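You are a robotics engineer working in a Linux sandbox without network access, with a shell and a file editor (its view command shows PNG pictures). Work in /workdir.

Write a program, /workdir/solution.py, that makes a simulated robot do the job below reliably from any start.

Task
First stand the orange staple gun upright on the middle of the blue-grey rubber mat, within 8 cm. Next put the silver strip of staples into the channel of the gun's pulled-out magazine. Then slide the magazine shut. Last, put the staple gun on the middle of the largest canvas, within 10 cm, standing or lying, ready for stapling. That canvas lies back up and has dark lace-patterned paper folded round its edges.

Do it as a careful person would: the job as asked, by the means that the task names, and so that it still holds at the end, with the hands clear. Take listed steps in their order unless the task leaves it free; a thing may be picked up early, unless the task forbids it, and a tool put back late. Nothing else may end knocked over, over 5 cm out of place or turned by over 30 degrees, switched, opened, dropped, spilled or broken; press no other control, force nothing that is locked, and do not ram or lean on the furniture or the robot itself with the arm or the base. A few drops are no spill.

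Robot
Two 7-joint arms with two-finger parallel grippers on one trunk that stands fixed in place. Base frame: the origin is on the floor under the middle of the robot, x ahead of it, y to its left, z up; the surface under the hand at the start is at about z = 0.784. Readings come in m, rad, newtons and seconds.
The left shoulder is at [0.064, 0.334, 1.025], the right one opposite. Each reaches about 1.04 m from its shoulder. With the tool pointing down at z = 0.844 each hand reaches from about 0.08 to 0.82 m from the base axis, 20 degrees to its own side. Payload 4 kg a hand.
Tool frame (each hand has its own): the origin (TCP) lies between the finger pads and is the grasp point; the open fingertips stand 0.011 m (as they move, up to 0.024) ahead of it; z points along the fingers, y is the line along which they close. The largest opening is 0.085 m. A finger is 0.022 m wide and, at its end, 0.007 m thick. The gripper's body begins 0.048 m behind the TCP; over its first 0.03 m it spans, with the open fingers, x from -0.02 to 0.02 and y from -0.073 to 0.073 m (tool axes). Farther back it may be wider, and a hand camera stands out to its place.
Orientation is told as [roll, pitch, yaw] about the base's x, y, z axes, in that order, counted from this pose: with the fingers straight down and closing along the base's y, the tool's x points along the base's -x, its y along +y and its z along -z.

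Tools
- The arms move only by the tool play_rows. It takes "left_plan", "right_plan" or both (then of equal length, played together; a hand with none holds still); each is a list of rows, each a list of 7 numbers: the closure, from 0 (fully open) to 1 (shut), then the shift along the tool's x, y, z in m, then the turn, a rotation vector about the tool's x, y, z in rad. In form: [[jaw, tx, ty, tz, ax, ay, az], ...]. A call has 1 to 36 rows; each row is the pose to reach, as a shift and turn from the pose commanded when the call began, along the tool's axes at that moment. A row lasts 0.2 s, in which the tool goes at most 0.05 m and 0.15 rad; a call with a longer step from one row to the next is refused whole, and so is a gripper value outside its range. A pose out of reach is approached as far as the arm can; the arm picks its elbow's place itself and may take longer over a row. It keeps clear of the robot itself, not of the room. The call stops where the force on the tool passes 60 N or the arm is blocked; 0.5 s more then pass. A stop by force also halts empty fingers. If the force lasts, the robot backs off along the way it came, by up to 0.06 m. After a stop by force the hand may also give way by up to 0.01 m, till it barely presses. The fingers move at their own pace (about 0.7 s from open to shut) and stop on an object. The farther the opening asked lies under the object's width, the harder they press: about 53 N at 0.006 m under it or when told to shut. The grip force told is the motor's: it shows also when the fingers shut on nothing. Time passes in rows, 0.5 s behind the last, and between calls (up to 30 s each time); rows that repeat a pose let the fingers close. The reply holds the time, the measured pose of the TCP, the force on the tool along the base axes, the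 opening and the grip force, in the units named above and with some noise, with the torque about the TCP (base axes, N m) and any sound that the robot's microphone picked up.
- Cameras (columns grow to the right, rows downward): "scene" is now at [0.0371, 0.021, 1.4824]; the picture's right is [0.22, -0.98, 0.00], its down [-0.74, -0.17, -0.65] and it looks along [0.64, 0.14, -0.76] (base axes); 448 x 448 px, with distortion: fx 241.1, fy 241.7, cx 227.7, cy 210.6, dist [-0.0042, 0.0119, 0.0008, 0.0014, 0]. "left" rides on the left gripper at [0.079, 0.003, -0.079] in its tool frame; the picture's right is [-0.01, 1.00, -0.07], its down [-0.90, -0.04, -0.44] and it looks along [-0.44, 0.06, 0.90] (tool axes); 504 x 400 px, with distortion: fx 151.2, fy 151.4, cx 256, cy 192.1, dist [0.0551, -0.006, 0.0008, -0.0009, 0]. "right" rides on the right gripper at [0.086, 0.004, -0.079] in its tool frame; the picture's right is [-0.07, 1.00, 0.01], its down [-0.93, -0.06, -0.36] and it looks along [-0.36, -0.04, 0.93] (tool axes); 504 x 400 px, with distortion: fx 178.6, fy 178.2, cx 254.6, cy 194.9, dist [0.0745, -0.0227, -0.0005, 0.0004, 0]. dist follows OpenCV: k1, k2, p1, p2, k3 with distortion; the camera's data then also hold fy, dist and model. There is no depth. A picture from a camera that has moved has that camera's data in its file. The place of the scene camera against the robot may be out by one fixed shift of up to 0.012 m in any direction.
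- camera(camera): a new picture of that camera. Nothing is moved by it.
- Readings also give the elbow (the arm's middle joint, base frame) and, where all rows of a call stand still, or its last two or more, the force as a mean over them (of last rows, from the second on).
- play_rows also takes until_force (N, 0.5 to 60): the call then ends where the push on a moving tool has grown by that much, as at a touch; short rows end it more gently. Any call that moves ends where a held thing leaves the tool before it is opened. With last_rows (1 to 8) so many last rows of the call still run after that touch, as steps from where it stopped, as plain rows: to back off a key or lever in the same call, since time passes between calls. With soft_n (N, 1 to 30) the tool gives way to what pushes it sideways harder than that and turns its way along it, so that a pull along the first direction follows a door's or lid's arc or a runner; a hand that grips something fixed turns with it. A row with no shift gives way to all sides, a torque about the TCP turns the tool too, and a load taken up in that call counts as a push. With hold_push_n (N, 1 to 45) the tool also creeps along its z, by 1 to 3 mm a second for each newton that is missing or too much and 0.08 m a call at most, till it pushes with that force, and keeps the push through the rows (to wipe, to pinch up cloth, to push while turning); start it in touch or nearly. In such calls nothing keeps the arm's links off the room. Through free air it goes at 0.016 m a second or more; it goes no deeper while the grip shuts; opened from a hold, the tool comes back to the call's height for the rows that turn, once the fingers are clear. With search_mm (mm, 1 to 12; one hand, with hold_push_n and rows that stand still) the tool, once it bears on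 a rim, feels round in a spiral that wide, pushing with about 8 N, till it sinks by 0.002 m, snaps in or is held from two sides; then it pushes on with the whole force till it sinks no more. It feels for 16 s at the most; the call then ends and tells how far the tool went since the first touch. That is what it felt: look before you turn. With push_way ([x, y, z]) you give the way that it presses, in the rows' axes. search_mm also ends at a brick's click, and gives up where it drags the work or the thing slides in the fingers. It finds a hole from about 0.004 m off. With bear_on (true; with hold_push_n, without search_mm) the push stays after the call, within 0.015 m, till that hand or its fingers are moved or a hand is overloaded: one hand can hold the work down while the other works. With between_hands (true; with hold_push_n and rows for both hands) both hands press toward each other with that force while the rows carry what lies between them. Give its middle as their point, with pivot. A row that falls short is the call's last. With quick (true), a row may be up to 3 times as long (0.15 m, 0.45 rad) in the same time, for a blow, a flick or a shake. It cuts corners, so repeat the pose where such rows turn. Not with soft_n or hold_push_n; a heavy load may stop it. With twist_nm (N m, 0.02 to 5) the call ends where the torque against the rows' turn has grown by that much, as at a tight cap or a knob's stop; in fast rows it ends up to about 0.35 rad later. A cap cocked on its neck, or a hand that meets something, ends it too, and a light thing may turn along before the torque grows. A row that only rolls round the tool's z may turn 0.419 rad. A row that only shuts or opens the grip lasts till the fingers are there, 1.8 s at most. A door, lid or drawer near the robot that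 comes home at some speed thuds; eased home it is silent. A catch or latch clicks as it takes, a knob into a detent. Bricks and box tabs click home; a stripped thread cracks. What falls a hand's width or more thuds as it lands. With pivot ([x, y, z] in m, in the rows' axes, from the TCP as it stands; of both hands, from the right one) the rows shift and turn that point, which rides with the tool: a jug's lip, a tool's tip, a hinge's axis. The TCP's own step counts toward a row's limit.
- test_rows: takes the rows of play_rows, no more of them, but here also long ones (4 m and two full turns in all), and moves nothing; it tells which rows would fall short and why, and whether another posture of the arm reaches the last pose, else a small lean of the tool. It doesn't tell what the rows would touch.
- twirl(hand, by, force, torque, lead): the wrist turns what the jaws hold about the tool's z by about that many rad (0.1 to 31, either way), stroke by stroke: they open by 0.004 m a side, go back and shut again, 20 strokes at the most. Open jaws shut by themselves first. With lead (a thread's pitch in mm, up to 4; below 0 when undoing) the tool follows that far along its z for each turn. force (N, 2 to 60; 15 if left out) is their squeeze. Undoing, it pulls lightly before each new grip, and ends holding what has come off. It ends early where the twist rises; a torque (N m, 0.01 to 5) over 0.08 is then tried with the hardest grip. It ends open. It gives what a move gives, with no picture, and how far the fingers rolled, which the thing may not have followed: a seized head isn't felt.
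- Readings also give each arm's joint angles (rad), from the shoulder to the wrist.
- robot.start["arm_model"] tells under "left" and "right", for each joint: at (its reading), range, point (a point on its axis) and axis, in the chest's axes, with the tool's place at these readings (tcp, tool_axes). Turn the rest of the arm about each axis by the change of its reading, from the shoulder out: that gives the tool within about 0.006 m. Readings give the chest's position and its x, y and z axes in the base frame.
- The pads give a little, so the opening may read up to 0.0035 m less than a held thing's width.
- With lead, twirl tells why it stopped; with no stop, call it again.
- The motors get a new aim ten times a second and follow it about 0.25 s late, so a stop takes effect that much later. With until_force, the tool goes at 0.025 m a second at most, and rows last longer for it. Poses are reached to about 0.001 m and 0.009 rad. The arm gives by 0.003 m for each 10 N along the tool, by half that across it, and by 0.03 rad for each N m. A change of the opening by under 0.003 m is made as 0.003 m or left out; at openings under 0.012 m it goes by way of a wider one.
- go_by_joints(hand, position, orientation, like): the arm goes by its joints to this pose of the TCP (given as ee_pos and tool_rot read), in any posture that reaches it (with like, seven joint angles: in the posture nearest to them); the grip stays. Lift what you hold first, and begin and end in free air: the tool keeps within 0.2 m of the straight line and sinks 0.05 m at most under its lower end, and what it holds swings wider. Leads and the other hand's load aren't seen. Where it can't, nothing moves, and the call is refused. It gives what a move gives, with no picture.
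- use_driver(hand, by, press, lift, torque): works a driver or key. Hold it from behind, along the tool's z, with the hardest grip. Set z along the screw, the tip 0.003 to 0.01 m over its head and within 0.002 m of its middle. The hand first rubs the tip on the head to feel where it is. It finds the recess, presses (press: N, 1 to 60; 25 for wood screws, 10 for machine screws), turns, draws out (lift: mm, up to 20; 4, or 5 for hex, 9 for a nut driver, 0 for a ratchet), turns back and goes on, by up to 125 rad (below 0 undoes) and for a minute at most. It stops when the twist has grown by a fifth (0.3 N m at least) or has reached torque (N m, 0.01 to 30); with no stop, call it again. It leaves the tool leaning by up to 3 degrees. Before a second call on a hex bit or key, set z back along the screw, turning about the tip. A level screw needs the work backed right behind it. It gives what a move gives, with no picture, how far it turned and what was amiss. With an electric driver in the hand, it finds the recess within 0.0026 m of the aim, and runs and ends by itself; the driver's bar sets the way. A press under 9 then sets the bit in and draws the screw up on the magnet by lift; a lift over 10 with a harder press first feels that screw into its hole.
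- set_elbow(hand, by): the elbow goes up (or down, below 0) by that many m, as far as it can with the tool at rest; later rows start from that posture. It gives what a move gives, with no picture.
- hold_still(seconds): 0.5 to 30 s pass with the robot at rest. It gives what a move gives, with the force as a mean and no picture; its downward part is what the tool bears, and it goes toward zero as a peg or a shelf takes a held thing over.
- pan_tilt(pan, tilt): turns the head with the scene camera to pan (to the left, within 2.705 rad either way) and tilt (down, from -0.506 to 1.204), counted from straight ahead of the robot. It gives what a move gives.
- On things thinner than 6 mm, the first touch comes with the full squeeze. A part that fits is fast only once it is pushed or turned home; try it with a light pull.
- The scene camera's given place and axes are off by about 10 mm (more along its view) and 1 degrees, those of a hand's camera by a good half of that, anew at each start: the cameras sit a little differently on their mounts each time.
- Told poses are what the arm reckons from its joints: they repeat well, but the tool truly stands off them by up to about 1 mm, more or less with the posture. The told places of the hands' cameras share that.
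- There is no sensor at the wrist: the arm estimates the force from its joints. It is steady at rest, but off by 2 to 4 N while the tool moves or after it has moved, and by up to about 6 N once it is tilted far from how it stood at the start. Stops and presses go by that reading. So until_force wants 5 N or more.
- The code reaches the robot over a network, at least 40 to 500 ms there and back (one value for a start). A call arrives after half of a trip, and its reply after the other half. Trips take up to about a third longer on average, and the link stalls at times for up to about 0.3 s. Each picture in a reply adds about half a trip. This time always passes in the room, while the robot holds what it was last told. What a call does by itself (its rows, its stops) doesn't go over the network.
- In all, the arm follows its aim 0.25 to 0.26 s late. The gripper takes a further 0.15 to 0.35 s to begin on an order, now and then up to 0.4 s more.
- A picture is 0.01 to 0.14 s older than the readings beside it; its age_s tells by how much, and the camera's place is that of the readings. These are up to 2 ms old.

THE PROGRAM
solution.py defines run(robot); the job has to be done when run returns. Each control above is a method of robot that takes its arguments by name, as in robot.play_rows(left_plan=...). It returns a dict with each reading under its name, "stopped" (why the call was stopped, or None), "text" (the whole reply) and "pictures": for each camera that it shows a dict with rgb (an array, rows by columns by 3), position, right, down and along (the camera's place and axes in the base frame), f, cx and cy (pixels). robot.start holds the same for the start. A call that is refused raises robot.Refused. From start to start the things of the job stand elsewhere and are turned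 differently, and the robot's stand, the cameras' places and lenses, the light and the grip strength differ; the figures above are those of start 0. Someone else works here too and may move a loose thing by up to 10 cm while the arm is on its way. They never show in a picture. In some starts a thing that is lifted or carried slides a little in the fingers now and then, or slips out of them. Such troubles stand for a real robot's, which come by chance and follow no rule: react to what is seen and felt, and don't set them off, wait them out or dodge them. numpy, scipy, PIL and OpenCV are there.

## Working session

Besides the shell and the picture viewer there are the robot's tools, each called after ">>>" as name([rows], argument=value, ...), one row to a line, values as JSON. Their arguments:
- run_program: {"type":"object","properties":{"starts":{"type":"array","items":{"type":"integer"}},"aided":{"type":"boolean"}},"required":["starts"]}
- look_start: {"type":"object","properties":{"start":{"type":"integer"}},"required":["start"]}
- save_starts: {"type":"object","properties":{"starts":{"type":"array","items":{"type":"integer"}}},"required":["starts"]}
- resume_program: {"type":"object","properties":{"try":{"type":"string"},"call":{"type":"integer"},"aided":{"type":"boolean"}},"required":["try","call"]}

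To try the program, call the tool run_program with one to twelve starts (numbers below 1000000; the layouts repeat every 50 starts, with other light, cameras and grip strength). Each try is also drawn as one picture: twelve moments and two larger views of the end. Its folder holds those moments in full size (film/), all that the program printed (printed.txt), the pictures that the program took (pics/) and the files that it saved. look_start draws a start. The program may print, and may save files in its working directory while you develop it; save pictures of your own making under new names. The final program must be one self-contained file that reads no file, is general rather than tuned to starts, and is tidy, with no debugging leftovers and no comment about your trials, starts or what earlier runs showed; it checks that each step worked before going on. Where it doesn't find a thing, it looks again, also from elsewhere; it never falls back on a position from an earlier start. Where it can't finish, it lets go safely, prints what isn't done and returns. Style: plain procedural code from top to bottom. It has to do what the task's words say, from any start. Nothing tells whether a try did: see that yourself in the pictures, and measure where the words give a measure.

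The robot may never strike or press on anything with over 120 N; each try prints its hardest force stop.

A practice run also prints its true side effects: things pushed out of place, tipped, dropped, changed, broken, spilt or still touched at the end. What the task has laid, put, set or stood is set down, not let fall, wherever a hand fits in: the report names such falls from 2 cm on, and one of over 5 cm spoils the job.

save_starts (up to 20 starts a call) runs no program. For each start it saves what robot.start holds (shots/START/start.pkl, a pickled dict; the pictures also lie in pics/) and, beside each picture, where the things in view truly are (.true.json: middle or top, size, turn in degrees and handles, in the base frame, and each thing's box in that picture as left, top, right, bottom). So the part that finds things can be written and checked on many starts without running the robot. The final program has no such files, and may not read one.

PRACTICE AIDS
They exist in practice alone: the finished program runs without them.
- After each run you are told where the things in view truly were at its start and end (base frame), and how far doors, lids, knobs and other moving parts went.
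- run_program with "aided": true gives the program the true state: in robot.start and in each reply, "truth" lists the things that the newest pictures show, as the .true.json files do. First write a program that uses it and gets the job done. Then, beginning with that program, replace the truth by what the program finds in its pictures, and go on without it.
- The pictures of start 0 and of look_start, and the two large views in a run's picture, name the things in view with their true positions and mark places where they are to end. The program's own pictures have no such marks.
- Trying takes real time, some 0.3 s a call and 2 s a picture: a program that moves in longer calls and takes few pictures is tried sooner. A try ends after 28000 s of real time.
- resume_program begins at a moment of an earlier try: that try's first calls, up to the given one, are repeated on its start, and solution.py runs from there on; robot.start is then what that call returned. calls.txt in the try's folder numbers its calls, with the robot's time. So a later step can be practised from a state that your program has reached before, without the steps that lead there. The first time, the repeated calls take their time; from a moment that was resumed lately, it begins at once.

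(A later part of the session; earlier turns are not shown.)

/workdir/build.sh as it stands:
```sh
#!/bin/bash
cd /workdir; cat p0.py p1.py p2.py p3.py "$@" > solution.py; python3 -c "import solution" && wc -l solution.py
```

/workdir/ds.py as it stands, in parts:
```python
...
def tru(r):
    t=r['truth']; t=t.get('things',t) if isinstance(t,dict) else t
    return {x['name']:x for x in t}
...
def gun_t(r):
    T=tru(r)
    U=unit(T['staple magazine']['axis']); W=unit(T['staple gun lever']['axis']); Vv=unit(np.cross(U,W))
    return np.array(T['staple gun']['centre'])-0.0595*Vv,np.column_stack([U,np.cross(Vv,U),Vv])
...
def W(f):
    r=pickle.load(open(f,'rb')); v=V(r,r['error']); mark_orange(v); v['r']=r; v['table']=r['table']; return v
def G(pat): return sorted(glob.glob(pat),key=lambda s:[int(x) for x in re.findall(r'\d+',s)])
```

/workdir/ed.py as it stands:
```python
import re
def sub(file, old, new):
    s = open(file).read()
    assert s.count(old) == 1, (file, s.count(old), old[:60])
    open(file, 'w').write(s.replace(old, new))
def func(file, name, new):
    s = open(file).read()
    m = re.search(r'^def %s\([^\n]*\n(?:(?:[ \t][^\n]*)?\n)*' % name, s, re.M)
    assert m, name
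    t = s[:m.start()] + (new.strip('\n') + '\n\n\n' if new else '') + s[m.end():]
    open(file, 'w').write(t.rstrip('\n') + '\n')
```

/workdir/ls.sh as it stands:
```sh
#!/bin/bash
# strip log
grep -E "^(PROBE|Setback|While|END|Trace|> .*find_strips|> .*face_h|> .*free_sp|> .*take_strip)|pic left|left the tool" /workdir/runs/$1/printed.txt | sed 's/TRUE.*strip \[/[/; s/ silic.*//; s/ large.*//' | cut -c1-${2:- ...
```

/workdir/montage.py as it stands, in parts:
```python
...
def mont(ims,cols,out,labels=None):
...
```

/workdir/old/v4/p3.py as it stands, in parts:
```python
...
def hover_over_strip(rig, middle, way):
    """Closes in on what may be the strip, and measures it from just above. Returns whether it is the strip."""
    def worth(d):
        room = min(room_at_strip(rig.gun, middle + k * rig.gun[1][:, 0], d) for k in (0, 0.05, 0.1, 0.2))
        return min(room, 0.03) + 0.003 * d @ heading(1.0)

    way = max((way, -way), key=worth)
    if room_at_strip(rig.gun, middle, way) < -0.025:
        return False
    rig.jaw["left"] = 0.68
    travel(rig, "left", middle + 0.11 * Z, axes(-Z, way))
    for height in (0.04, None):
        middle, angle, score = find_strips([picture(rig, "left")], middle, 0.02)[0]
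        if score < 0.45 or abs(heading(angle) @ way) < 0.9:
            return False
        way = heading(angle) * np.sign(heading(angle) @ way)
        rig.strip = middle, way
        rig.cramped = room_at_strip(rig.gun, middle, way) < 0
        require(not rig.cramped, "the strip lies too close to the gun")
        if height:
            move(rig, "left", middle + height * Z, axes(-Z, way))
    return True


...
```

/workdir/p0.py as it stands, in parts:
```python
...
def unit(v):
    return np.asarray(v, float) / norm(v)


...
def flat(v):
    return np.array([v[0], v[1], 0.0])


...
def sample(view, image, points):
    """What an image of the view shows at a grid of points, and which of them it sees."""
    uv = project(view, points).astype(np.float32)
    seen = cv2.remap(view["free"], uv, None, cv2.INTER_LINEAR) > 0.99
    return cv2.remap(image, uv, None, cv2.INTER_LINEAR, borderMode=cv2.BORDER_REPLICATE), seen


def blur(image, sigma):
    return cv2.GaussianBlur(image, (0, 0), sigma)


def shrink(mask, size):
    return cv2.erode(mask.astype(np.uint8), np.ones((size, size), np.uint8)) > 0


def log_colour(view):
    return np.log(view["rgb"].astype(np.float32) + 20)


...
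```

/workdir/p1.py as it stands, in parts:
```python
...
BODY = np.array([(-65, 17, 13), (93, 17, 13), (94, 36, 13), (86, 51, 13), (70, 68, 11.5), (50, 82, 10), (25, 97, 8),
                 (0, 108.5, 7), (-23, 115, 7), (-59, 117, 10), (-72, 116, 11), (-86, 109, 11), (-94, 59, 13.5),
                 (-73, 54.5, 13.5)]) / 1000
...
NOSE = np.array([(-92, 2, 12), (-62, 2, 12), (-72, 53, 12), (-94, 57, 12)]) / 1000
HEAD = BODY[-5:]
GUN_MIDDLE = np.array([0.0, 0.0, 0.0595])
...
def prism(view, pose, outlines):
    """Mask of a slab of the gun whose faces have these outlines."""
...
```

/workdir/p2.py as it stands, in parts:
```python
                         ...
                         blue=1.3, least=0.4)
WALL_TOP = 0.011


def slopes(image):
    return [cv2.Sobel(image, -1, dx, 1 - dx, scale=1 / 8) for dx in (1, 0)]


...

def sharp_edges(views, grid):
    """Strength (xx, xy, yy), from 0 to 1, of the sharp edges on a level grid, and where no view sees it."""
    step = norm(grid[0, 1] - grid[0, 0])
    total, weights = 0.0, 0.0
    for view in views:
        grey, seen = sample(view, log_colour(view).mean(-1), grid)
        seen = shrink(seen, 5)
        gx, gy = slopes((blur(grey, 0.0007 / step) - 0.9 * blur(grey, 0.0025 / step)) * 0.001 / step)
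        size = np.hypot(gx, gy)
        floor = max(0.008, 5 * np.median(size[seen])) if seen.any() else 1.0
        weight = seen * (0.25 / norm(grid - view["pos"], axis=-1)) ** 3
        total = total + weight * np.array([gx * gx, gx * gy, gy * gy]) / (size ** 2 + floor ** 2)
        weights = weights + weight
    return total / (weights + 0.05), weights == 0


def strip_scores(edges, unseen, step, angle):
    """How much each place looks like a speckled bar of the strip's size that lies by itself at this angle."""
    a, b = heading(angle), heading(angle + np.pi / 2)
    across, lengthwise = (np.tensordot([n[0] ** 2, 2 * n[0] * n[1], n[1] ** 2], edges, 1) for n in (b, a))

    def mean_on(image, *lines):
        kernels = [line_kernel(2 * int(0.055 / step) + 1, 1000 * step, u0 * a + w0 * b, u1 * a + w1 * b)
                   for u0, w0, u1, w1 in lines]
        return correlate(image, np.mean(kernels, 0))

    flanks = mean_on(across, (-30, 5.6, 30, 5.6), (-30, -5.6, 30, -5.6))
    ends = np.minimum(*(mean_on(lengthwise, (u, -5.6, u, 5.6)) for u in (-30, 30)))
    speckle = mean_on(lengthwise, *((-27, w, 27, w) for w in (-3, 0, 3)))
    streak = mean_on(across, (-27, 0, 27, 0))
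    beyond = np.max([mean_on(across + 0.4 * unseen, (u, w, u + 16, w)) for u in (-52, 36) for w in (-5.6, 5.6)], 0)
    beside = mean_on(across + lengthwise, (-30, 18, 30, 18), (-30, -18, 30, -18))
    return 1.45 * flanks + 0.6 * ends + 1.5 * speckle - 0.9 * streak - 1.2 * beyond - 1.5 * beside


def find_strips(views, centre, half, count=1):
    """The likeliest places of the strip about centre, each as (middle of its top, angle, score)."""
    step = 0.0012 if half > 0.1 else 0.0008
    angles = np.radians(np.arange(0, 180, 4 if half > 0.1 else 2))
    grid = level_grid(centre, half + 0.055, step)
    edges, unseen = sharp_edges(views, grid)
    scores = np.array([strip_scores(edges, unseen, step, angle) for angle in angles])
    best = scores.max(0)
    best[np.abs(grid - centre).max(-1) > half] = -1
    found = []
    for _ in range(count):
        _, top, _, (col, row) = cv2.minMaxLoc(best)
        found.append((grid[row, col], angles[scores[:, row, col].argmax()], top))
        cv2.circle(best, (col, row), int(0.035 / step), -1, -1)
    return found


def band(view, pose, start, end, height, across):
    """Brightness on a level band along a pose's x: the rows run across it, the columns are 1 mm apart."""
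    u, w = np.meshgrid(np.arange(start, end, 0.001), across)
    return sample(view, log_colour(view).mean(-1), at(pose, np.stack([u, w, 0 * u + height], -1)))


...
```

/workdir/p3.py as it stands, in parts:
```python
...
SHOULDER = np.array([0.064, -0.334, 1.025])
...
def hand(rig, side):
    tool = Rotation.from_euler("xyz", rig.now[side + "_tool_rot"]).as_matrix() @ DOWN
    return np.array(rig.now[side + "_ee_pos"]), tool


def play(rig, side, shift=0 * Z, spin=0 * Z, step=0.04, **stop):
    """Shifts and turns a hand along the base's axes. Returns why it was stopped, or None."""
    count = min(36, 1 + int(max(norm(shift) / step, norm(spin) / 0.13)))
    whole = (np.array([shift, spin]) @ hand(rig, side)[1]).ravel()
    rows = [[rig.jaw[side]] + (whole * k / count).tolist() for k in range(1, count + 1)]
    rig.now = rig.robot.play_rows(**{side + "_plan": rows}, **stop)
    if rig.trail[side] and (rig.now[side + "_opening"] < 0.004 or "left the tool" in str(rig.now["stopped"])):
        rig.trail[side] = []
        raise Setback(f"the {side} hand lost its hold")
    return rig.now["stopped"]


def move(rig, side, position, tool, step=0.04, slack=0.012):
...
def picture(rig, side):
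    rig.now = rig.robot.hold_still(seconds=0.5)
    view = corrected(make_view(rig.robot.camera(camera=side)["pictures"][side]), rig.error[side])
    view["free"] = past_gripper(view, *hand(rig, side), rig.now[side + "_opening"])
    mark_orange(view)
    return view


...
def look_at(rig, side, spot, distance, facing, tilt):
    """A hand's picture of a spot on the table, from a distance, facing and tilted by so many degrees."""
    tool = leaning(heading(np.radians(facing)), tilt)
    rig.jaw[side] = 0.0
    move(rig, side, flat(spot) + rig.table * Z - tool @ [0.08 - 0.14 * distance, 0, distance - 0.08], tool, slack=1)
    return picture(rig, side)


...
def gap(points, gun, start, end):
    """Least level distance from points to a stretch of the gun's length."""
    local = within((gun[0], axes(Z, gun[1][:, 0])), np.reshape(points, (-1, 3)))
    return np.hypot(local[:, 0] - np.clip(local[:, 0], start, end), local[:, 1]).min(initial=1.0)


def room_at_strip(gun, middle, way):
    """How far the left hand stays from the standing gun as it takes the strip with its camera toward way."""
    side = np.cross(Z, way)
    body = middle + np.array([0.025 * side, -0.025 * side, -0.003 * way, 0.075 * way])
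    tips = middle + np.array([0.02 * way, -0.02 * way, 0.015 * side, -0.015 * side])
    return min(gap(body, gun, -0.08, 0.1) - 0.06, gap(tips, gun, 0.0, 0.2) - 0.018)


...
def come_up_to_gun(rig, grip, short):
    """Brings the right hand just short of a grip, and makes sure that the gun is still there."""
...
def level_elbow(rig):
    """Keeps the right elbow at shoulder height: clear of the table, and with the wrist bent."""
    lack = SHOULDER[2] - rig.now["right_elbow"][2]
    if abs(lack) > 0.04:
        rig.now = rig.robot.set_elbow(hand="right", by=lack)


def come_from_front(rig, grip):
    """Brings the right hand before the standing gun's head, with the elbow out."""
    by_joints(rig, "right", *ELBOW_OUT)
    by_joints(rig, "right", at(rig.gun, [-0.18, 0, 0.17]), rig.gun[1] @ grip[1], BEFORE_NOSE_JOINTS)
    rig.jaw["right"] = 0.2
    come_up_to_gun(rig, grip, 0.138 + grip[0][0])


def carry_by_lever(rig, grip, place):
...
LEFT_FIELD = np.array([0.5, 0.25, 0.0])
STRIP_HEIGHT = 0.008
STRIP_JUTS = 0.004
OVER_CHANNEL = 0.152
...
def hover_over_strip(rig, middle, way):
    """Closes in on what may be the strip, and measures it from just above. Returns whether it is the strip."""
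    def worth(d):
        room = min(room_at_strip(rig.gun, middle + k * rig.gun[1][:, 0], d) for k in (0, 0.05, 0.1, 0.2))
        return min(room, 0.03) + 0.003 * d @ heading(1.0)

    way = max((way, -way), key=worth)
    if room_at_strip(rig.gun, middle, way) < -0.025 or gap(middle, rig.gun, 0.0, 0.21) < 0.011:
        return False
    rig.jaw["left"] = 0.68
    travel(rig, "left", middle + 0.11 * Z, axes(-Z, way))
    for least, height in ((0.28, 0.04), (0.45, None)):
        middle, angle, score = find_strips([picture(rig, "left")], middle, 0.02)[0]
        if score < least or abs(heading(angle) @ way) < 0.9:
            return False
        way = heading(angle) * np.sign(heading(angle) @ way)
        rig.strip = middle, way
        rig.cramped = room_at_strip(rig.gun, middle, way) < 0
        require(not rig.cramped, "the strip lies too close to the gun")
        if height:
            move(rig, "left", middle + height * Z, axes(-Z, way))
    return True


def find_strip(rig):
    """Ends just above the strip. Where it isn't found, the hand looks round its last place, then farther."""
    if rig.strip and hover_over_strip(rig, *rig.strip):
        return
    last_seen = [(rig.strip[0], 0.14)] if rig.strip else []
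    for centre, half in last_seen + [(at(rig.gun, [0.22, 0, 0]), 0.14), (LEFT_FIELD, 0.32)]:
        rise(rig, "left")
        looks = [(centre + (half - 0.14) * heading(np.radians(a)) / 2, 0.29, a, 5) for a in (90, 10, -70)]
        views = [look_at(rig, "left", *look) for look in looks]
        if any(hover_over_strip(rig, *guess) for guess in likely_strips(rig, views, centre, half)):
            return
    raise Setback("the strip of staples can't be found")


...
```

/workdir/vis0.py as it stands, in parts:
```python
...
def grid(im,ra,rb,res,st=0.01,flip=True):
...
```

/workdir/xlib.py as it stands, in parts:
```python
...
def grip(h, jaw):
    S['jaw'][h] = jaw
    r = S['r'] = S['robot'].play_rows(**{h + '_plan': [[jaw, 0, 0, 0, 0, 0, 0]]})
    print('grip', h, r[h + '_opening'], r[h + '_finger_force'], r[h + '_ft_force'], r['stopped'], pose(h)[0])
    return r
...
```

```bash
cd /workdir && cat xkin.py | head -60; for s in 5 2 14 38; do echo == $s; tail -c 9000 runs/028_start$s/printed.txt | grep -A22 "place_on_canvas" | grep -E " R t" | grep -v hold_s | sed 's/play_r //; s/stopped in.*//' | cut -c1-150; done
```

```text
def rot(axis, a):
    x, y, z = axis
    K = np.array([[0, -z, y], [z, 0, -x], [-y, x, 0]])
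    return np.eye(3) + np.sin(a) * K + (1 - np.cos(a)) * K @ K
def load_arms(start):
    c = np.array(start['chest position']); S['arm'] = {}
    for h, m in start['arm_model'].items():
        S['arm'][h] = dict(at=np.array(m['at']), lim=np.array(m['range']), pt=np.array(m['point']) + c,
            ax=np.array([unit(a) for a in m['axis']]), tcp=np.array(m['tcp']) + c, R=np.array(m['tool_axes']).T)
def fk(h, q):
    m = S['arm'][h]; R = np.eye(3); t = np.zeros(3); P = []; A = []
    for i in range(7):
        p = R @ m['pt'][i] + t; P.append(p); A.append(R @ m['ax'][i])
        R = R @ rot(m['ax'][i], q[i] - m['at'][i]); t = p - R @ m['pt'][i]
    return R @ m['tcp'] + t, R @ m['R'], np.array(P), np.array(A)
def ik(h, p, R, q0, it=60):
    lim = S['arm'][h]['lim']; q = np.array(q0, float)
    for _ in range(it):
        t, Q, P, A = fk(h, q)
        e = np.r_[p - t, 0.3 * cv2.Rodrigues(R @ Q.T)[0].ravel()]
        if np.linalg.norm(e) < 2e-4: return q
        J = np.vstack([np.cross(A, t - P).T, 0.3 * A.T])
        d = J.T @ np.linalg.solve(J @ J.T + 1e-4 * np.eye(6), e)
        q = np.clip(q + d * min(1, 0.5 / np.abs(d).max()), lim[:, 0], lim[:, 1])
    return None
def byj(h, p, R, like=None):
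    kw = {} if like is None else dict(like=[float(x) for x in like])
    r = S['r'] = S['robot'].go_by_joints(hand=h, position=[float(x) for x in p], orientation=[float(x) for x in Rot.from_matrix(R @ DOWN).as_euler('xyz')], **kw)
    print('byj', r['time_s'], pose(h)[0] - p, like, r[h + '_joint angles'], r['stopped'], r[h + '_elbow'], r[h + '_ft_force'], r[h + '_wrist_torque'])
def tell(pic=False):
    T = things(shot('scene') if pic else S['r'])
    g, m, l = T.get('staple gun', {}), T.get('staple magazine', {}), T.get('staple gun lever', {})
    print('    gun', g.get('centre'), g.get('tilt'), 'U', m.get('axis'), 'W', l.get('axis'), 'mag', m.get('now'), [x for x in S['r']['text'].split('\n') if 'heard' in x])
    return T
== 5
   185 go_by_ R t315 [0.5007, -0.3603, 1.0498] F[-0.3, 0.8, -1.5] o0.0853/0 q[-0.79  0.63 -1.3   1.43  0.61  1.53  1.09] el1.37   
   186 go_by_ R t319 [0.3981, -0.2468, 0.9626] F[-0.3, 1.4, -1.1] o0.0853/0 q[-1.26  1.64 -1.78  1.98  0.57  1.06  1.07] el1.00   
   187 R t320 [0.397, -0.1962, 0.9676] F[1.2, 1.6, -1.1] o0.0684/0 q[-1.18  1.6  -1.75  2.06  0.61  0.88  0.99] el1.02   
   190 R t327 [0.3913, -0.088, 0.926] F[0.4, 2.0, -2.7] o0.0684/0 q[-0.93  1.54 -1.55  2.19  0.8   0.48  0.84] el1.04 10  
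   191 R t329 [0.3914, -0.0883, 0.9261] F[1.2, 1.6, -2.1] o0.0209/20 q[-0.93  1.54 -1.55  2.19  0.8   0.47  0.84] el1.04   
   192 R t330 [0.3921, -0.0882, 0.9557] F[0.2, 2.8, -7.8] o0.0209/20 q[-0.93  1.49 -1.62  2.18  0.74  0.5   0.81] el1.07   
   193 set_el R t332 [0.3918, -0.088, 0.9555] F[-0.8, 2.5, -7.4] o0.0209/20 q[-0.92  1.58 -1.7   2.18  0.91  0.59  0.65] el1.03   
   194 R t332 [0.3924, -0.0894, 0.9755] F[0.4, 1.5, -7.2] o0.0209/20 q[-0.91  1.56 -1.76  2.15  0.85  0.64  0.66] el1.04   
   195 R t335 [0.5835, -0.0576, 0.9743] F[0.3, 2.9, -5.4] o0.0209/20 q[-0.72  1.45 -1.61  1.81  0.96  0.44  0.52] el1.08   
   196 set_el R t336 [0.5836, -0.0572, 0.9744] F[-0.6, 2.9, -5.5] o0.0209/19 q[-0.7   1.57 -1.74  1.81  1.19  0.58  0.36] el1.03   
   197 R t339 [0.7765, -0.0234, 0.9759] F[1.0, 2.4, -5.0] o0.0209/19 q[-0.43  1.48 -1.6   1.35  1.31  0.44  0.2 ] el1.07   
   198 set_el R t340 [0.7762, -0.0237, 0.9757] F[1.1, 2.5, -6.3] o0.0209/20 q[-0.42  1.58 -1.76  1.36  1.49  0.57  0.14] el1.03   
   199 R t342 [0.9418, 0.0067, 0.9758] F[0.6, 3.6, -5.1] o0.0209/20 q[-0.06  1.55 -1.78  0.7   1.49  0.54  0.24] el1.04   
   200 R t347 [0.9421, 0.0076, 0.9274] F[0.0, 3.7, -1.1] o0.0209/20 q[-0.07  1.62 -1.74  0.72  1.48  0.46  0.26] el1.01 7 
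   201 R t349 [0.9418, 0.0074, 0.9275] F[0.9, 3.6, 0.0] o0.0209/20 q[-0.08  1.62 -1.73  0.72  1.48  0.45  0.26] el1.01 7 
   202 R t350 [0.9421, 0.0069, 0.9277] F[0.7, 2.7, -1.0] o0.0511/0 q[-0.07  1.61 -1.73  0.71  1.47  0.47  0.27] el1.01   
   203 R t352 [0.9013, -0.031, 0.9489] F[2.1, 3.4, -2.1] o0.0511/0 q[-0.25  1.54 -1.6   1.01  1.59  0.42 -0.03] el1.04   
== 2
   168 go_by_ R t335 [0.4998, -0.3598, 1.0503] F[-0.5, -1.0, -0.6] o0.0847/0 q[-0.79  0.63 -1.3   1.42  0.6   1.53  1.1 ] el1.37   
   169 go_by_ R t338 [0.4574, -0.1255, 0.9465] F[-0.7, 0.7, -1.1] o0.0847/0 q[-0.9   1.64 -1.72  1.87  0.69  0.87  0.99] el1.00   
   170 R t340 [0.4526, -0.075, 0.9505] F[0.4, 1.4, 0.2] o0.0679/0 q[-0.8   1.59 -1.68  1.9   0.71  0.74  0.93] el1.02   
   173 R t347 [0.4386, 0.0322, 0.9105] F[-0.8, -0.9, 0.0] o0.0679/0 q[-0.56  1.56 -1.51  1.94  0.86  0.43  0.8 ] el1.04 10  
   174 R t349 [0.4389, 0.0321, 0.9107] F[-1.0, -1.0, 0.5] o0.0209/91 q[-0.56  1.55 -1.51  1.94  0.86  0.42  0.79] el1.04   
   175 R t351 [0.4386, 0.0326, 0.9407] F[-1.8, -0.4, -5.2] o0.0209/90 q[-0.56  1.51 -1.56  1.93  0.82  0.45  0.77] el1.06   
   176 R t352 [0.4387, 0.0321, 0.959] F[0.2, 2.0, -4.0] o0.0209/90 q[-0.57  1.45 -1.57  1.96  0.81  0.42  0.72] el1.08   
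   177 set_el R t354 [0.4388, 0.0323, 0.9588] F[-0.4, 1.9, -4.2] o0.0209/91 q[-0.55  1.59 -1.71  1.96  1.1   0.57  0.48] el1.02   
   178 R t356 [0.5945, 0.0634, 0.9592] F[-1.8, 3.1, -4.8] o0.0209/91 q[-0.42  1.55 -1.66  1.63  1.16  0.5   0.42] el1.04   
   179 R t359 [0.748, 0.0956, 0.96] F[-0.4, 2.7, -4.4] o0.0209/91 q[-0.22  1.51 -1.59  1.22  1.18  0.46  0.38] el1.06   
   180 R t361 [0.8829, 0.1232, 0.9603] F[-0.9, 0.6, -4.8] o0.0209/91 q[ 0.06  1.52 -1.61  0.67  1.14  0.48  0.46] el1.05   
   181 R t367 [0.8828, 0.1228, 0.906] F[-0.6, 1.2, -2.1] o0.0209/91 q[ 0.05  1.61 -1.62  0.7   1.18  0.42  0.51] el1.01 7 
   182 R t368 [0.8827, 0.1229, 0.9062] F[0.9, -0.2, -0.8] o0.0209/91 q[ 0.05  1.61 -1.62  0.7   1.17  0.42  0.51] el1.01 7 
   183 R t371 [0.8826, 0.1234, 0.9053] F[0.5, -0.3, 0.2] o0.0509/0 q[ 0.05  1.61 -1.62  0.69  1.16  0.43  0.51] el1.01   
   184 R t373 [0.849, 0.0785, 0.9269] F[-1.2, 1.2, 0.7] o0.0509/0 q[-0.12  1.51 -1.46  0.99  1.21  0.32  0.26] el1.05   
   187 R t376 [0.8492, 0.0791, 0.9832] F[0.3, 1.6, -0.6] o0.0509/0 q[-0.12  1.44 -1.51  0.96  1.2   0.41  0.25] el1.09   
   188 go_by_ R t380 [0.4999, -0.3596, 1.0503] F[0.4, 0.1, -0.8] o0.0509/0 q[-0.79  0.63 -1.3   1.43  0.6   1.53  1.09] el1.37   
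== 14
   171 go_by_ R t276 [0.4999, -0.3593, 1.0505] F[0.3, 1.9, 0.3] o0.0852/0 q[-0.79  0.63 -1.3   1.43  0.6   1.53  1.09] el1.37   
   172 go_by_ R t280 [0.3881, -0.224, 0.9591] F[1.7, 0.7, 0.2] o0.0852/0 q[-1.28  1.63 -1.75  2.1   0.63  0.89  0.97] el1.01   
   173 R t281 [0.3911, -0.1747, 0.9628] F[1.7, -0.8, -1.4] o0.0683/0 q[-1.18  1.56 -1.71  2.16  0.68  0.72  0.89] el1.04   
   176 R t288 [0.3951, -0.0659, 0.9216] F[1.8, -0.5, 1.9] o0.0683/0 q[-0.87  1.43 -1.44  2.24  0.86  0.25  0.74] el1.09 10  
   177 R t290 [0.3952, -0.0663, 0.9217] F[1.3, -3.2, 1.0] o0.0207/23 q[-0.88  1.43 -1.44  2.24  0.86  0.25  0.74] el1.09   
   178 R t291 [0.3954, -0.067, 0.9518] F[1.0, -1.7, -4.5] o0.0207/23 q[-0.89  1.39 -1.52  2.24  0.8   0.3   0.71] el1.11   
   179 set_el R t293 [0.3953, -0.0666, 0.9516] F[1.5, -1.9, -3.6] o0.0207/23 q[-0.87  1.58 -1.7   2.24  1.2   0.51  0.33] el1.03   
   180 R t294 [0.3945, -0.067, 0.9708] F[3.2, -1.2, -2.5] o0.0207/23 q[-0.88  1.51 -1.72  2.26  1.21  0.47  0.26] el1.06   
   181 R t296 [0.5629, -0.0716, 0.9694] F[2.1, -0.8, -4.6] o0.0207/23 q[-0.78  1.43 -1.59  1.97  1.36  0.35  0.08] el1.09   
   182 set_el R t298 [0.5631, -0.0714, 0.9694] F[2.4, -0.1, -5.5] o0.0207/22 q[-0.76  1.58 -1.75  1.97  1.52  0.56 -0.  ] el1.02   
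   183 R t300 [0.7309, -0.0725, 0.9709] F[1.8, -0.4, -6.1] o0.0207/23 q[-0.58  1.54 -1.7   1.63  1.78  0.52 -0.25] el1.04   
   184 R t302 [0.8755, -0.0756, 0.9722] F[2.9, -0.1, -5.4] o0.0207/22 q[-0.36  1.53 -1.67  1.23  1.94  0.52 -0.4 ] el1.05   
   185 R t307 [0.8756, -0.0755, 0.9174] F[4.1, -2.5, -2.5] o0.0207/23 q[-0.37  1.62 -1.64  1.25  2.07  0.47 -0.45] el1.01 7 
   186 R t308 [0.8758, -0.0753, 0.9174] F[3.4, -1.6, -2.4] o0.0207/23 q[-0.37  1.62 -1.64  1.25  2.07  0.47 -0.46] el1.01 7 
   187 R t310 [0.8758, -0.0751, 0.9175] F[4.0, -1.3, -0.1] o0.0512/0 q[-0.37  1.62 -1.64  1.24  2.05  0.47 -0.45] el1.01   
   188 R t312 [0.8317, -0.1098, 0.9385] F[2.3, -1.8, -1.5] o0.0512/0 q[-0.5   1.6  -1.66  1.45  2.12  0.54 -0.56] el1.02   
   191 R t314 [0.8317, -0.1094, 0.9949] F[2.9, 1.2, -0.2] o0.0512/0 q[-0.49  1.5  -1.7   1.42  1.98  0.58 -0.5 ] el1.06   
== 38
   168 go_by_ R t282 [0.5, -0.36, 1.0499] F[0.1, -1.0, -1.7] o0.0853/0 q[-0.78  0.63 -1.29  1.42  0.6   1.53  1.1 ] el1.37   
   169 go_by_ R t285 [0.4526, -0.0956, 0.9593] F[-2.4, -2.3, -1.0] o0.0853/0 q[-0.9   1.53 -1.66  2.03  0.78  0.6   0.78] el1.05   
   170 R t287 [0.4542, -0.0463, 0.9634] F[-3.5, -1.6, 0.0] o0.0680/0 q[-0.78  1.46 -1.61  2.03  0.82  0.46  0.71] el1.08   
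   173 R t289 [0.4535, -0.0461, 0.9666] F[-2.1, -2.0, 0.9] o0.0680/0 q[-0.77  1.48 -1.64  2.    0.79  0.53  0.74] el1.07   
   176 R t296 [0.4525, 0.0612, 0.9227] F[-1.8, -3.3, 1.5] o0.0680/0 q[-0.48  1.41 -1.4   1.96  0.88  0.21  0.64] el1.10 10  
   177 R t298 [0.4525, 0.0613, 0.9228] F[-1.2, -3.5, 2.0] o0.0208/96 q[-0.48  1.41 -1.4   1.96  0.88  0.2   0.64] el1.10   
   178 R t299 [0.4523, 0.0615, 0.9524] F[-3.2, -1.2, -6.1] o0.0208/96 q[-0.49  1.36 -1.46  1.96  0.84  0.24  0.61] el1.12   
   179 set_el R t301 [0.4527, 0.0618, 0.9522] F[-2.9, -2.0, -4.7] o0.0208/96 q[-0.48  1.58 -1.68  1.96  1.32  0.5   0.23] el1.03   
   180 R t302 [0.452, 0.0613, 0.9724] F[-2.6, -1.1, -5.9] o0.0208/96 q[-0.48  1.53 -1.71  1.95  1.28  0.52  0.22] el1.05   
   181 R t304 [0.6114, 0.0399, 0.9723] F[-3.5, 0.7, -4.7] o0.0208/96 q[-0.48  1.47 -1.62  1.72  1.43  0.42  0.04] el1.07   
   182 set_el R t305 [0.6114, 0.0396, 0.9725] F[-3.1, -0.3, -4.9] o0.0208/96 q[-0.46  1.58 -1.75  1.72  1.55  0.57 -0.  ] el1.03   
   183 R t307 [0.7699, 0.0201, 0.9719] F[-2.1, 0.4, -4.6] o0.0208/96 q[-0.35  1.54 -1.68  1.42  1.82  0.52 -0.29] el1.05   
   184 R t309 [0.9077, 0.0056, 0.9725] F[-2.3, 0.7, -6.4] o0.0208/96 q[-0.14  1.52 -1.66  1.    1.96  0.53 -0.41] el1.05   
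   185 R t314 [0.9075, 0.0059, 0.9187] F[-2.1, 0.4, -3.0] o0.0208/96 q[-0.15  1.61 -1.64  1.01  2.08  0.47 -0.48] el1.02 7 
   186 R t316 [0.9073, 0.0062, 0.9185] F[-2.0, -0.6, -3.6] o0.0208/96 q[-0.15  1.61 -1.63  1.02  2.08  0.46 -0.48] el1.02 7 
   187 R t317 [0.9072, 0.0063, 0.9188] F[-2.4, 2.1, 0.1] o0.0508/0 q[-0.15  1.61 -1.63  1.02  2.08  0.46 -0.48] el1.02   
   188 R t318 [0.8629, -0.0286, 0.9409] F[-1.3, -0.3, 0.1] o0.0508/0 q[-0.29  1.58 -1.66  1.27  2.21  0.56 -0.65] el1.02   
```

```bash
cd /workdir && python3 - <<'E'
from ed import *
func('p2.py','sharp_edges','''
def sharp_edges(views, grid):
    """On a level grid: the strength (xx, xy, yy) of sharp edges, where it is coloured, and where no view sees it."""
    step = norm(grid[0, 1] - grid[0, 0])
    total, weights = 0.0, 0.0
    for view in views:
        colour, seen = sample(view, log_colour(view), grid)
        grey, seen = colour.mean(-1), shrink(seen, 5)
        gx, gy = slopes((blur(grey, 0.0007 / step) - 0.9 * blur(grey, 0.0025 / step)) * 0.001 / step)
        size = np.hypot(gx, gy)
        floor = max(0.008, 5 * np.median(size[seen])) if seen.any() else 1.0
        edges = np.array([gx * gx, gx * gy, gy * gy]) / (size ** 2 + floor ** 2)
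        weight = seen * (0.25 / norm(grid - view["pos"], axis=-1)) ** 3
        total = total + weight * np.array([*edges, np.ptp(colour, axis=-1) > 0.52])
        weights = weights + weight
    mean = total / (weights + 0.05)
    return mean[:3], mean[3], weights == 0
''')
sub('p2.py','def strip_scores(edges, unseen, step, angle):\n    """How much each place looks like a speckled bar','def strip_scores(edges, coloured, unseen, step, angle):\n    """How much each place looks like a speckled grey bar')
sub('p2.py','''    return 1.45 * flanks + 0.6 * ends + 1.5 * speckle - 0.9 * streak - 1.2 * beyond - 1.5 * beside''',
'''    tint = mean_on(coloured, *((-27, w, 27, w) for w in (-4, 0, 4)))
    return 1.45 * flanks + 0.6 * ends + 1.5 * speckle - 0.9 * streak - 1.2 * beyond - 1.5 * beside - 1.5 * tint''')
sub('p2.py','''    edges, unseen = sharp_edges(views, grid)
    scores = np.array([strip_scores(edges, unseen, step, angle) for angle in angles])''','''    maps = sharp_edges(views, grid)
    scores = np.array([strip_scores(*maps, step, angle) for angle in angles])''')
sub('p1.py','''HEAD = BODY[-5:]''','''MAGAZINE = np.array([(90, 0, 10), (188, 0, 10), (191, 0, 13), (204, 0, 13), (204, 22, 13), (191, 22, 13),
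                     (188, 12, 10), (90, 12, 10)]) / 1000
HEAD = BODY[-5:]''')
sub('p2.py','''def band(view''','''def without_magazine(view, gun):
    """The view with the pulled-out magazine painted over, as its edges are much like the strip's."""
    mask = ~shrink(~prism(view, gun, [MAGAZINE]), 3)
    return dict(view, rgb=cv2.inpaint(view["rgb"], mask.astype(np.uint8), 5, cv2.INPAINT_TELEA))


def band(view''')
E
cat > t41.py <<'E'
from ds import *
ims=[]
for run,ns in (('028_start24',[(144,147,150),(132,),(135,),(154,),(157,),(270,273,276),(283,)]),):
  for n in ns:
    vs=[W(G(f'runs/{run}/s{k}_*.pkl')[0]) for k in n]
    r=vs[0]['r']; s=tru(r)['strip of staples']; c=np.array(s['centre']); c[2]=r['table']+0.008
    g=gun_t(W(G(f'runs/{run}/s132_*.pkl')[0])['r'])
    if n[0]>150: c=np.array([0.59,0.46,c[2]])
    h=0.14 if len(n)>1 else 0.02
    for k in (0,1):
        print(n,k,[(m[:2].round(4).tolist(),round(float(a),2),round(sc,2)) for m,a,sc in find_strips(vs,c,h,4 if len(n)>1 else 1)])
        vs=[without_magazine(v,g) for v in vs]
    if n[0]<150: ims+=[v['rgb'] for v in vs]
mont(ims,3,'v/a.png',['']*len(ims))
E
python3 t41.py; ./ls.sh 024_start5 | tail -22; ./ls.sh 025_start5 | head
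```

```text
(144, 147, 150) 0 [([0.401, 0.2414], 1.4, 0.38), ([0.4034, 0.191], 0.07, 0.33), ([0.2618, 0.125], 3.07, 0.3), ([0.5186, 0.3446], 1.88, 0.28)]
(144, 147, 150) 1 [([0.401, 0.2402], 1.54, 0.71), ([0.2618, 0.125], 3.07, 0.3), ([0.5186, 0.3446], 1.88, 0.29), ([0.3446, 0.1142], 2.93, 0.26)]
(132,) 0 [([0.4018, 0.2398], 1.5, 0.89)]
(132,) 1 [([0.4018, 0.2398], 1.5, 1.01)]
(135,) 0 [([0.401, 0.2398], 1.5, 0.99)]
(135,) 1 [([0.401, 0.2398], 1.54, 1.14)]
(154,) 0 [([0.5716, 0.4488], 2.55, 0.33)]
(154,) 1 [([0.5716, 0.4488], 2.55, 0.33)]
(157,) 0 [([0.5708, 0.4512], 2.48, 0.04)]
(157,) 1 [([0.5708, 0.4512], 2.48, 0.04)]
(270, 273, 276) 0 [([0.6836, 0.5944], 1.54, 0.5), ([0.7124, 0.3892], 0.91, 0.41), ([0.6128, 0.5476], 1.33, 0.39), ([0.728, 0.4324], 1.54, 0.38)]
(270, 273, 276) 1 [([0.6836, 0.5944], 1.54, 0.5), ([0.7124, 0.3892], 0.91, 0.41), ([0.6128, 0.5476], 1.33, 0.39), ([0.728, 0.4324], 1.54, 0.38)]
(283,) 0 [([0.6092, 0.444], 1.33, -0.09)]
(283,) 1 [([0.6092, 0.444], 1.33, -0.09)]
   261 pic left [0.352, 0.07, 0.793] 47.0/180
   265 pic left [0.352, 0.07, 0.793] 47.0/180
   268 pic left [0.352, 0.07, 0.793] 47.0/180
   271 pic left [0.352, 0.07, 0.793] 47.0/180
> find_strip/find_strips (([0.3557 0.0731 0.7972] 2.5831 0.3419) ([0.3809 0.1295 0.7972] 3.0718 0.2538) ([0.4949 0.0599 0.7972] 0.1396 0.2261)) 1.7s
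   274 pic left [0.352, 0.07, 0.793] 47.0/180
   277 pic left [0.352, 0.07, 0.793] 47.0/180
   280 pic left [0.352, 0.07, 0.793] 47.0/180
> find_strip/find_strips (([0.1373 0.2975 0.7972] 0.9774 0.3739) ([0.0917 0.3983 0.7972] 1.3265 0.3444) ([0.2141 0.4079 0.7972] 2.3736 0.3243)) 6.4s
Setback while loading the strip: the strip of staples can't be found
   289 pic left [0.352, 0.07, 0.793] 47.0/180
   292 pic left [0.352, 0.07, 0.793] 47.0/180
   296 pic left [0.352, 0.07, 0.793] 47.0/180
   299 pic left [0.352, 0.07, 0.793] 47.0/180
   302 pic left [0.352, 0.07, 0.793] 47.0/180
> find_strip/find_strips (([0.3529 0.0705 0.7972] 2.5133 0.2911) ([0.4945 0.0597 0.7972] 0.1396 0.2811) ([0.3817 0.1293 0.7972] 3.0718 0.2277)) 1.7s
   305 pic left [0.352, 0.07, 0.793] 47.0/180
   308 pic left [0.352, 0.07, 0.793] 47.0/180
   311 pic left [0.352, 0.07, 0.793] 47.0/180
> find_strip/find_strips (([0.2125 0.4077 0.7972] 2.3736 0.3927) ([0.1405 0.3045 0.7972] 1.2566 0.3894) ([0.0901 0.3981 0.7972] 1.3265 0.3517)) 6.3s
Setback while loading the strip: the strip of staples can't be found
END t 574.7 calls 312
   2 pic left [0.352, 0.07, 0.793] 47.0/180
   5 pic left [0.352, 0.07, 0.793] 47.0/180
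   8 pic left [0.352, 0.07, 0.793] 47.0/180
   17 pic left [0.352, 0.07, 0.793] 47.0/180
   20 pic left [0.352, 0.07, 0.793] 47.0/180
   25 pic left [0.352, 0.07, 0.793] 47.0/180
> hover_over_strip/find_strips (([0.4516 0.1582 0.7972] 2.2689 0.1091)) 2.1s
   29 pic left [0.352, 0.07, 0.793] 47.0/180
   32 pic left [0.352, 0.07, 0.793] 47.0/180
   35 pic left [0.352, 0.07, 0.793] 47.0/180
```

View /workdir/v/a.png

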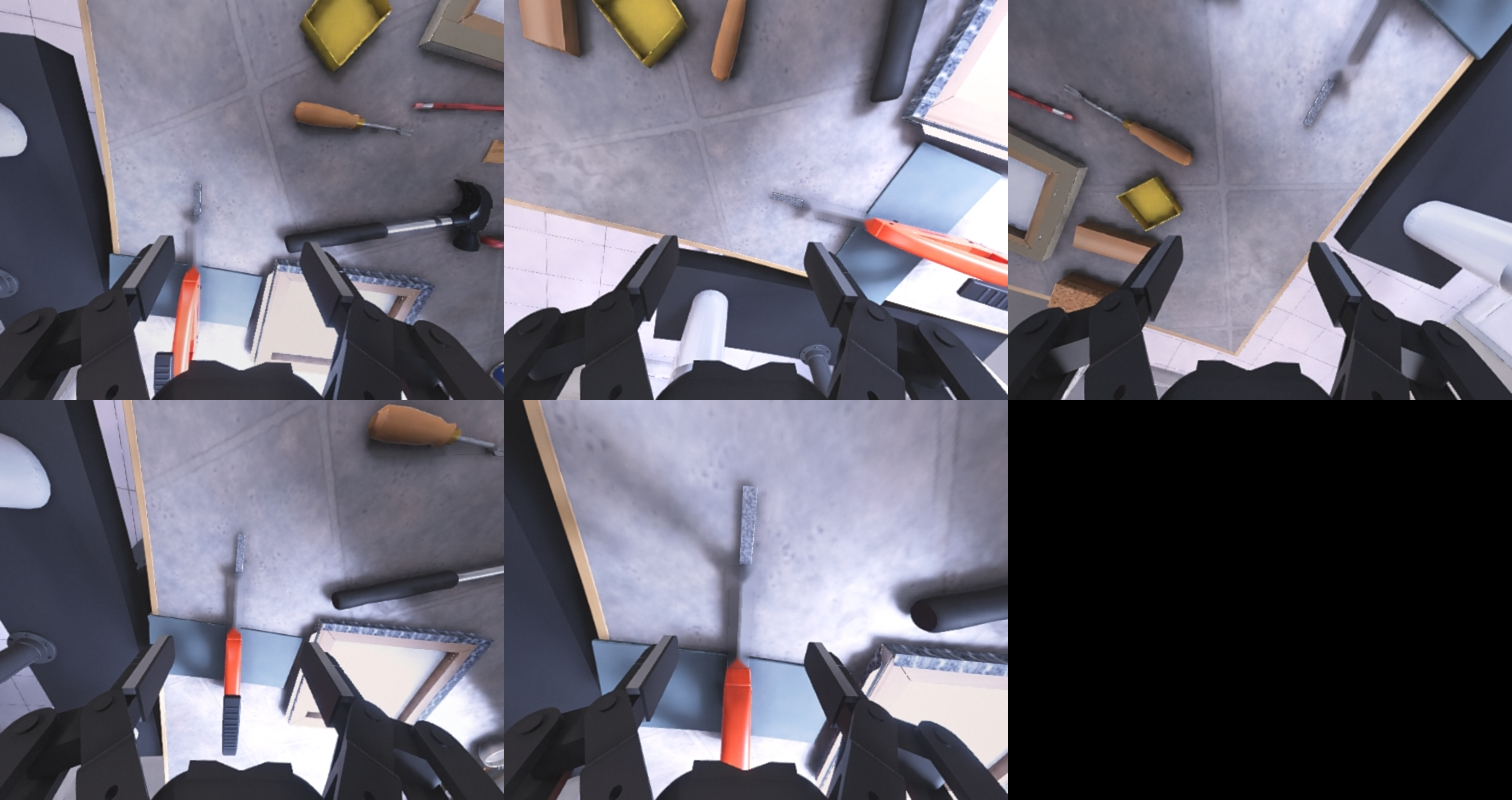

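```bash
cd /workdir && python3 - <<'E'
from ed import *
sub('p3.py','''    if room_at_strip(rig.gun, middle, way) < -0.025 or gap(middle, rig.gun, 0.0, 0.21) < 0.011:''','''    if room_at_strip(rig.gun, middle, way) < -0.025:''')
sub('p3.py','''find_strips([picture(rig, "left")], middle, 0.02)[0]''','''find_strips([without_magazine(picture(rig, "left"), rig.gun)], middle, 0.02)[0]''')
sub('p3.py','''        views = [look_at(rig, "left", *look) for look in looks]''','''        views = [without_magazine(look_at(rig, "left", *look), rig.gun) for look in looks]''')
sub('p3.py','''        rig.trail[side] = []
        raise Setback''','''        rig.trail[side] = []
        if side == "left":
            position, tool = hand(rig, side)
            rig.strip = flat(position) + (rig.table + STRIP_HEIGHT) * Z, unit(flat(tool[:, 0]))
        raise Setback''')
sub('p3.py','''    lack = SHOULDER[2] - rig.now["right_elbow"][2]
    if abs(lack) > 0.04:''','''    lack = SHOULDER[2] - 0.02 - rig.now["right_elbow"][2]
    if abs(lack) > 0.03:''')
sub('p3.py','"""Keeps the right elbow at shoulder height:','"""Keeps the right elbow just under shoulder height:')
sub('p3.py','''    rig.jaw["right"] = 0.2
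    come_up_to_gun(rig, grip, 0.138 + grip[0][0])''','''    rig.jaw["right"] = 0.2
    level_elbow(rig)
    come_up_to_gun(rig, grip, 0.138 + grip[0][0])
    level_elbow(rig)''')
sub('p3.py','STRIP_HEIGHT = 0.008\n','')
sub('p2.py','WALL_TOP = 0.011\n','WALL_TOP = 0.011\nSTRIP_HEIGHT = 0.008\n')
E
./build.sh dbg.py
```

```text
1264 solution.py
```

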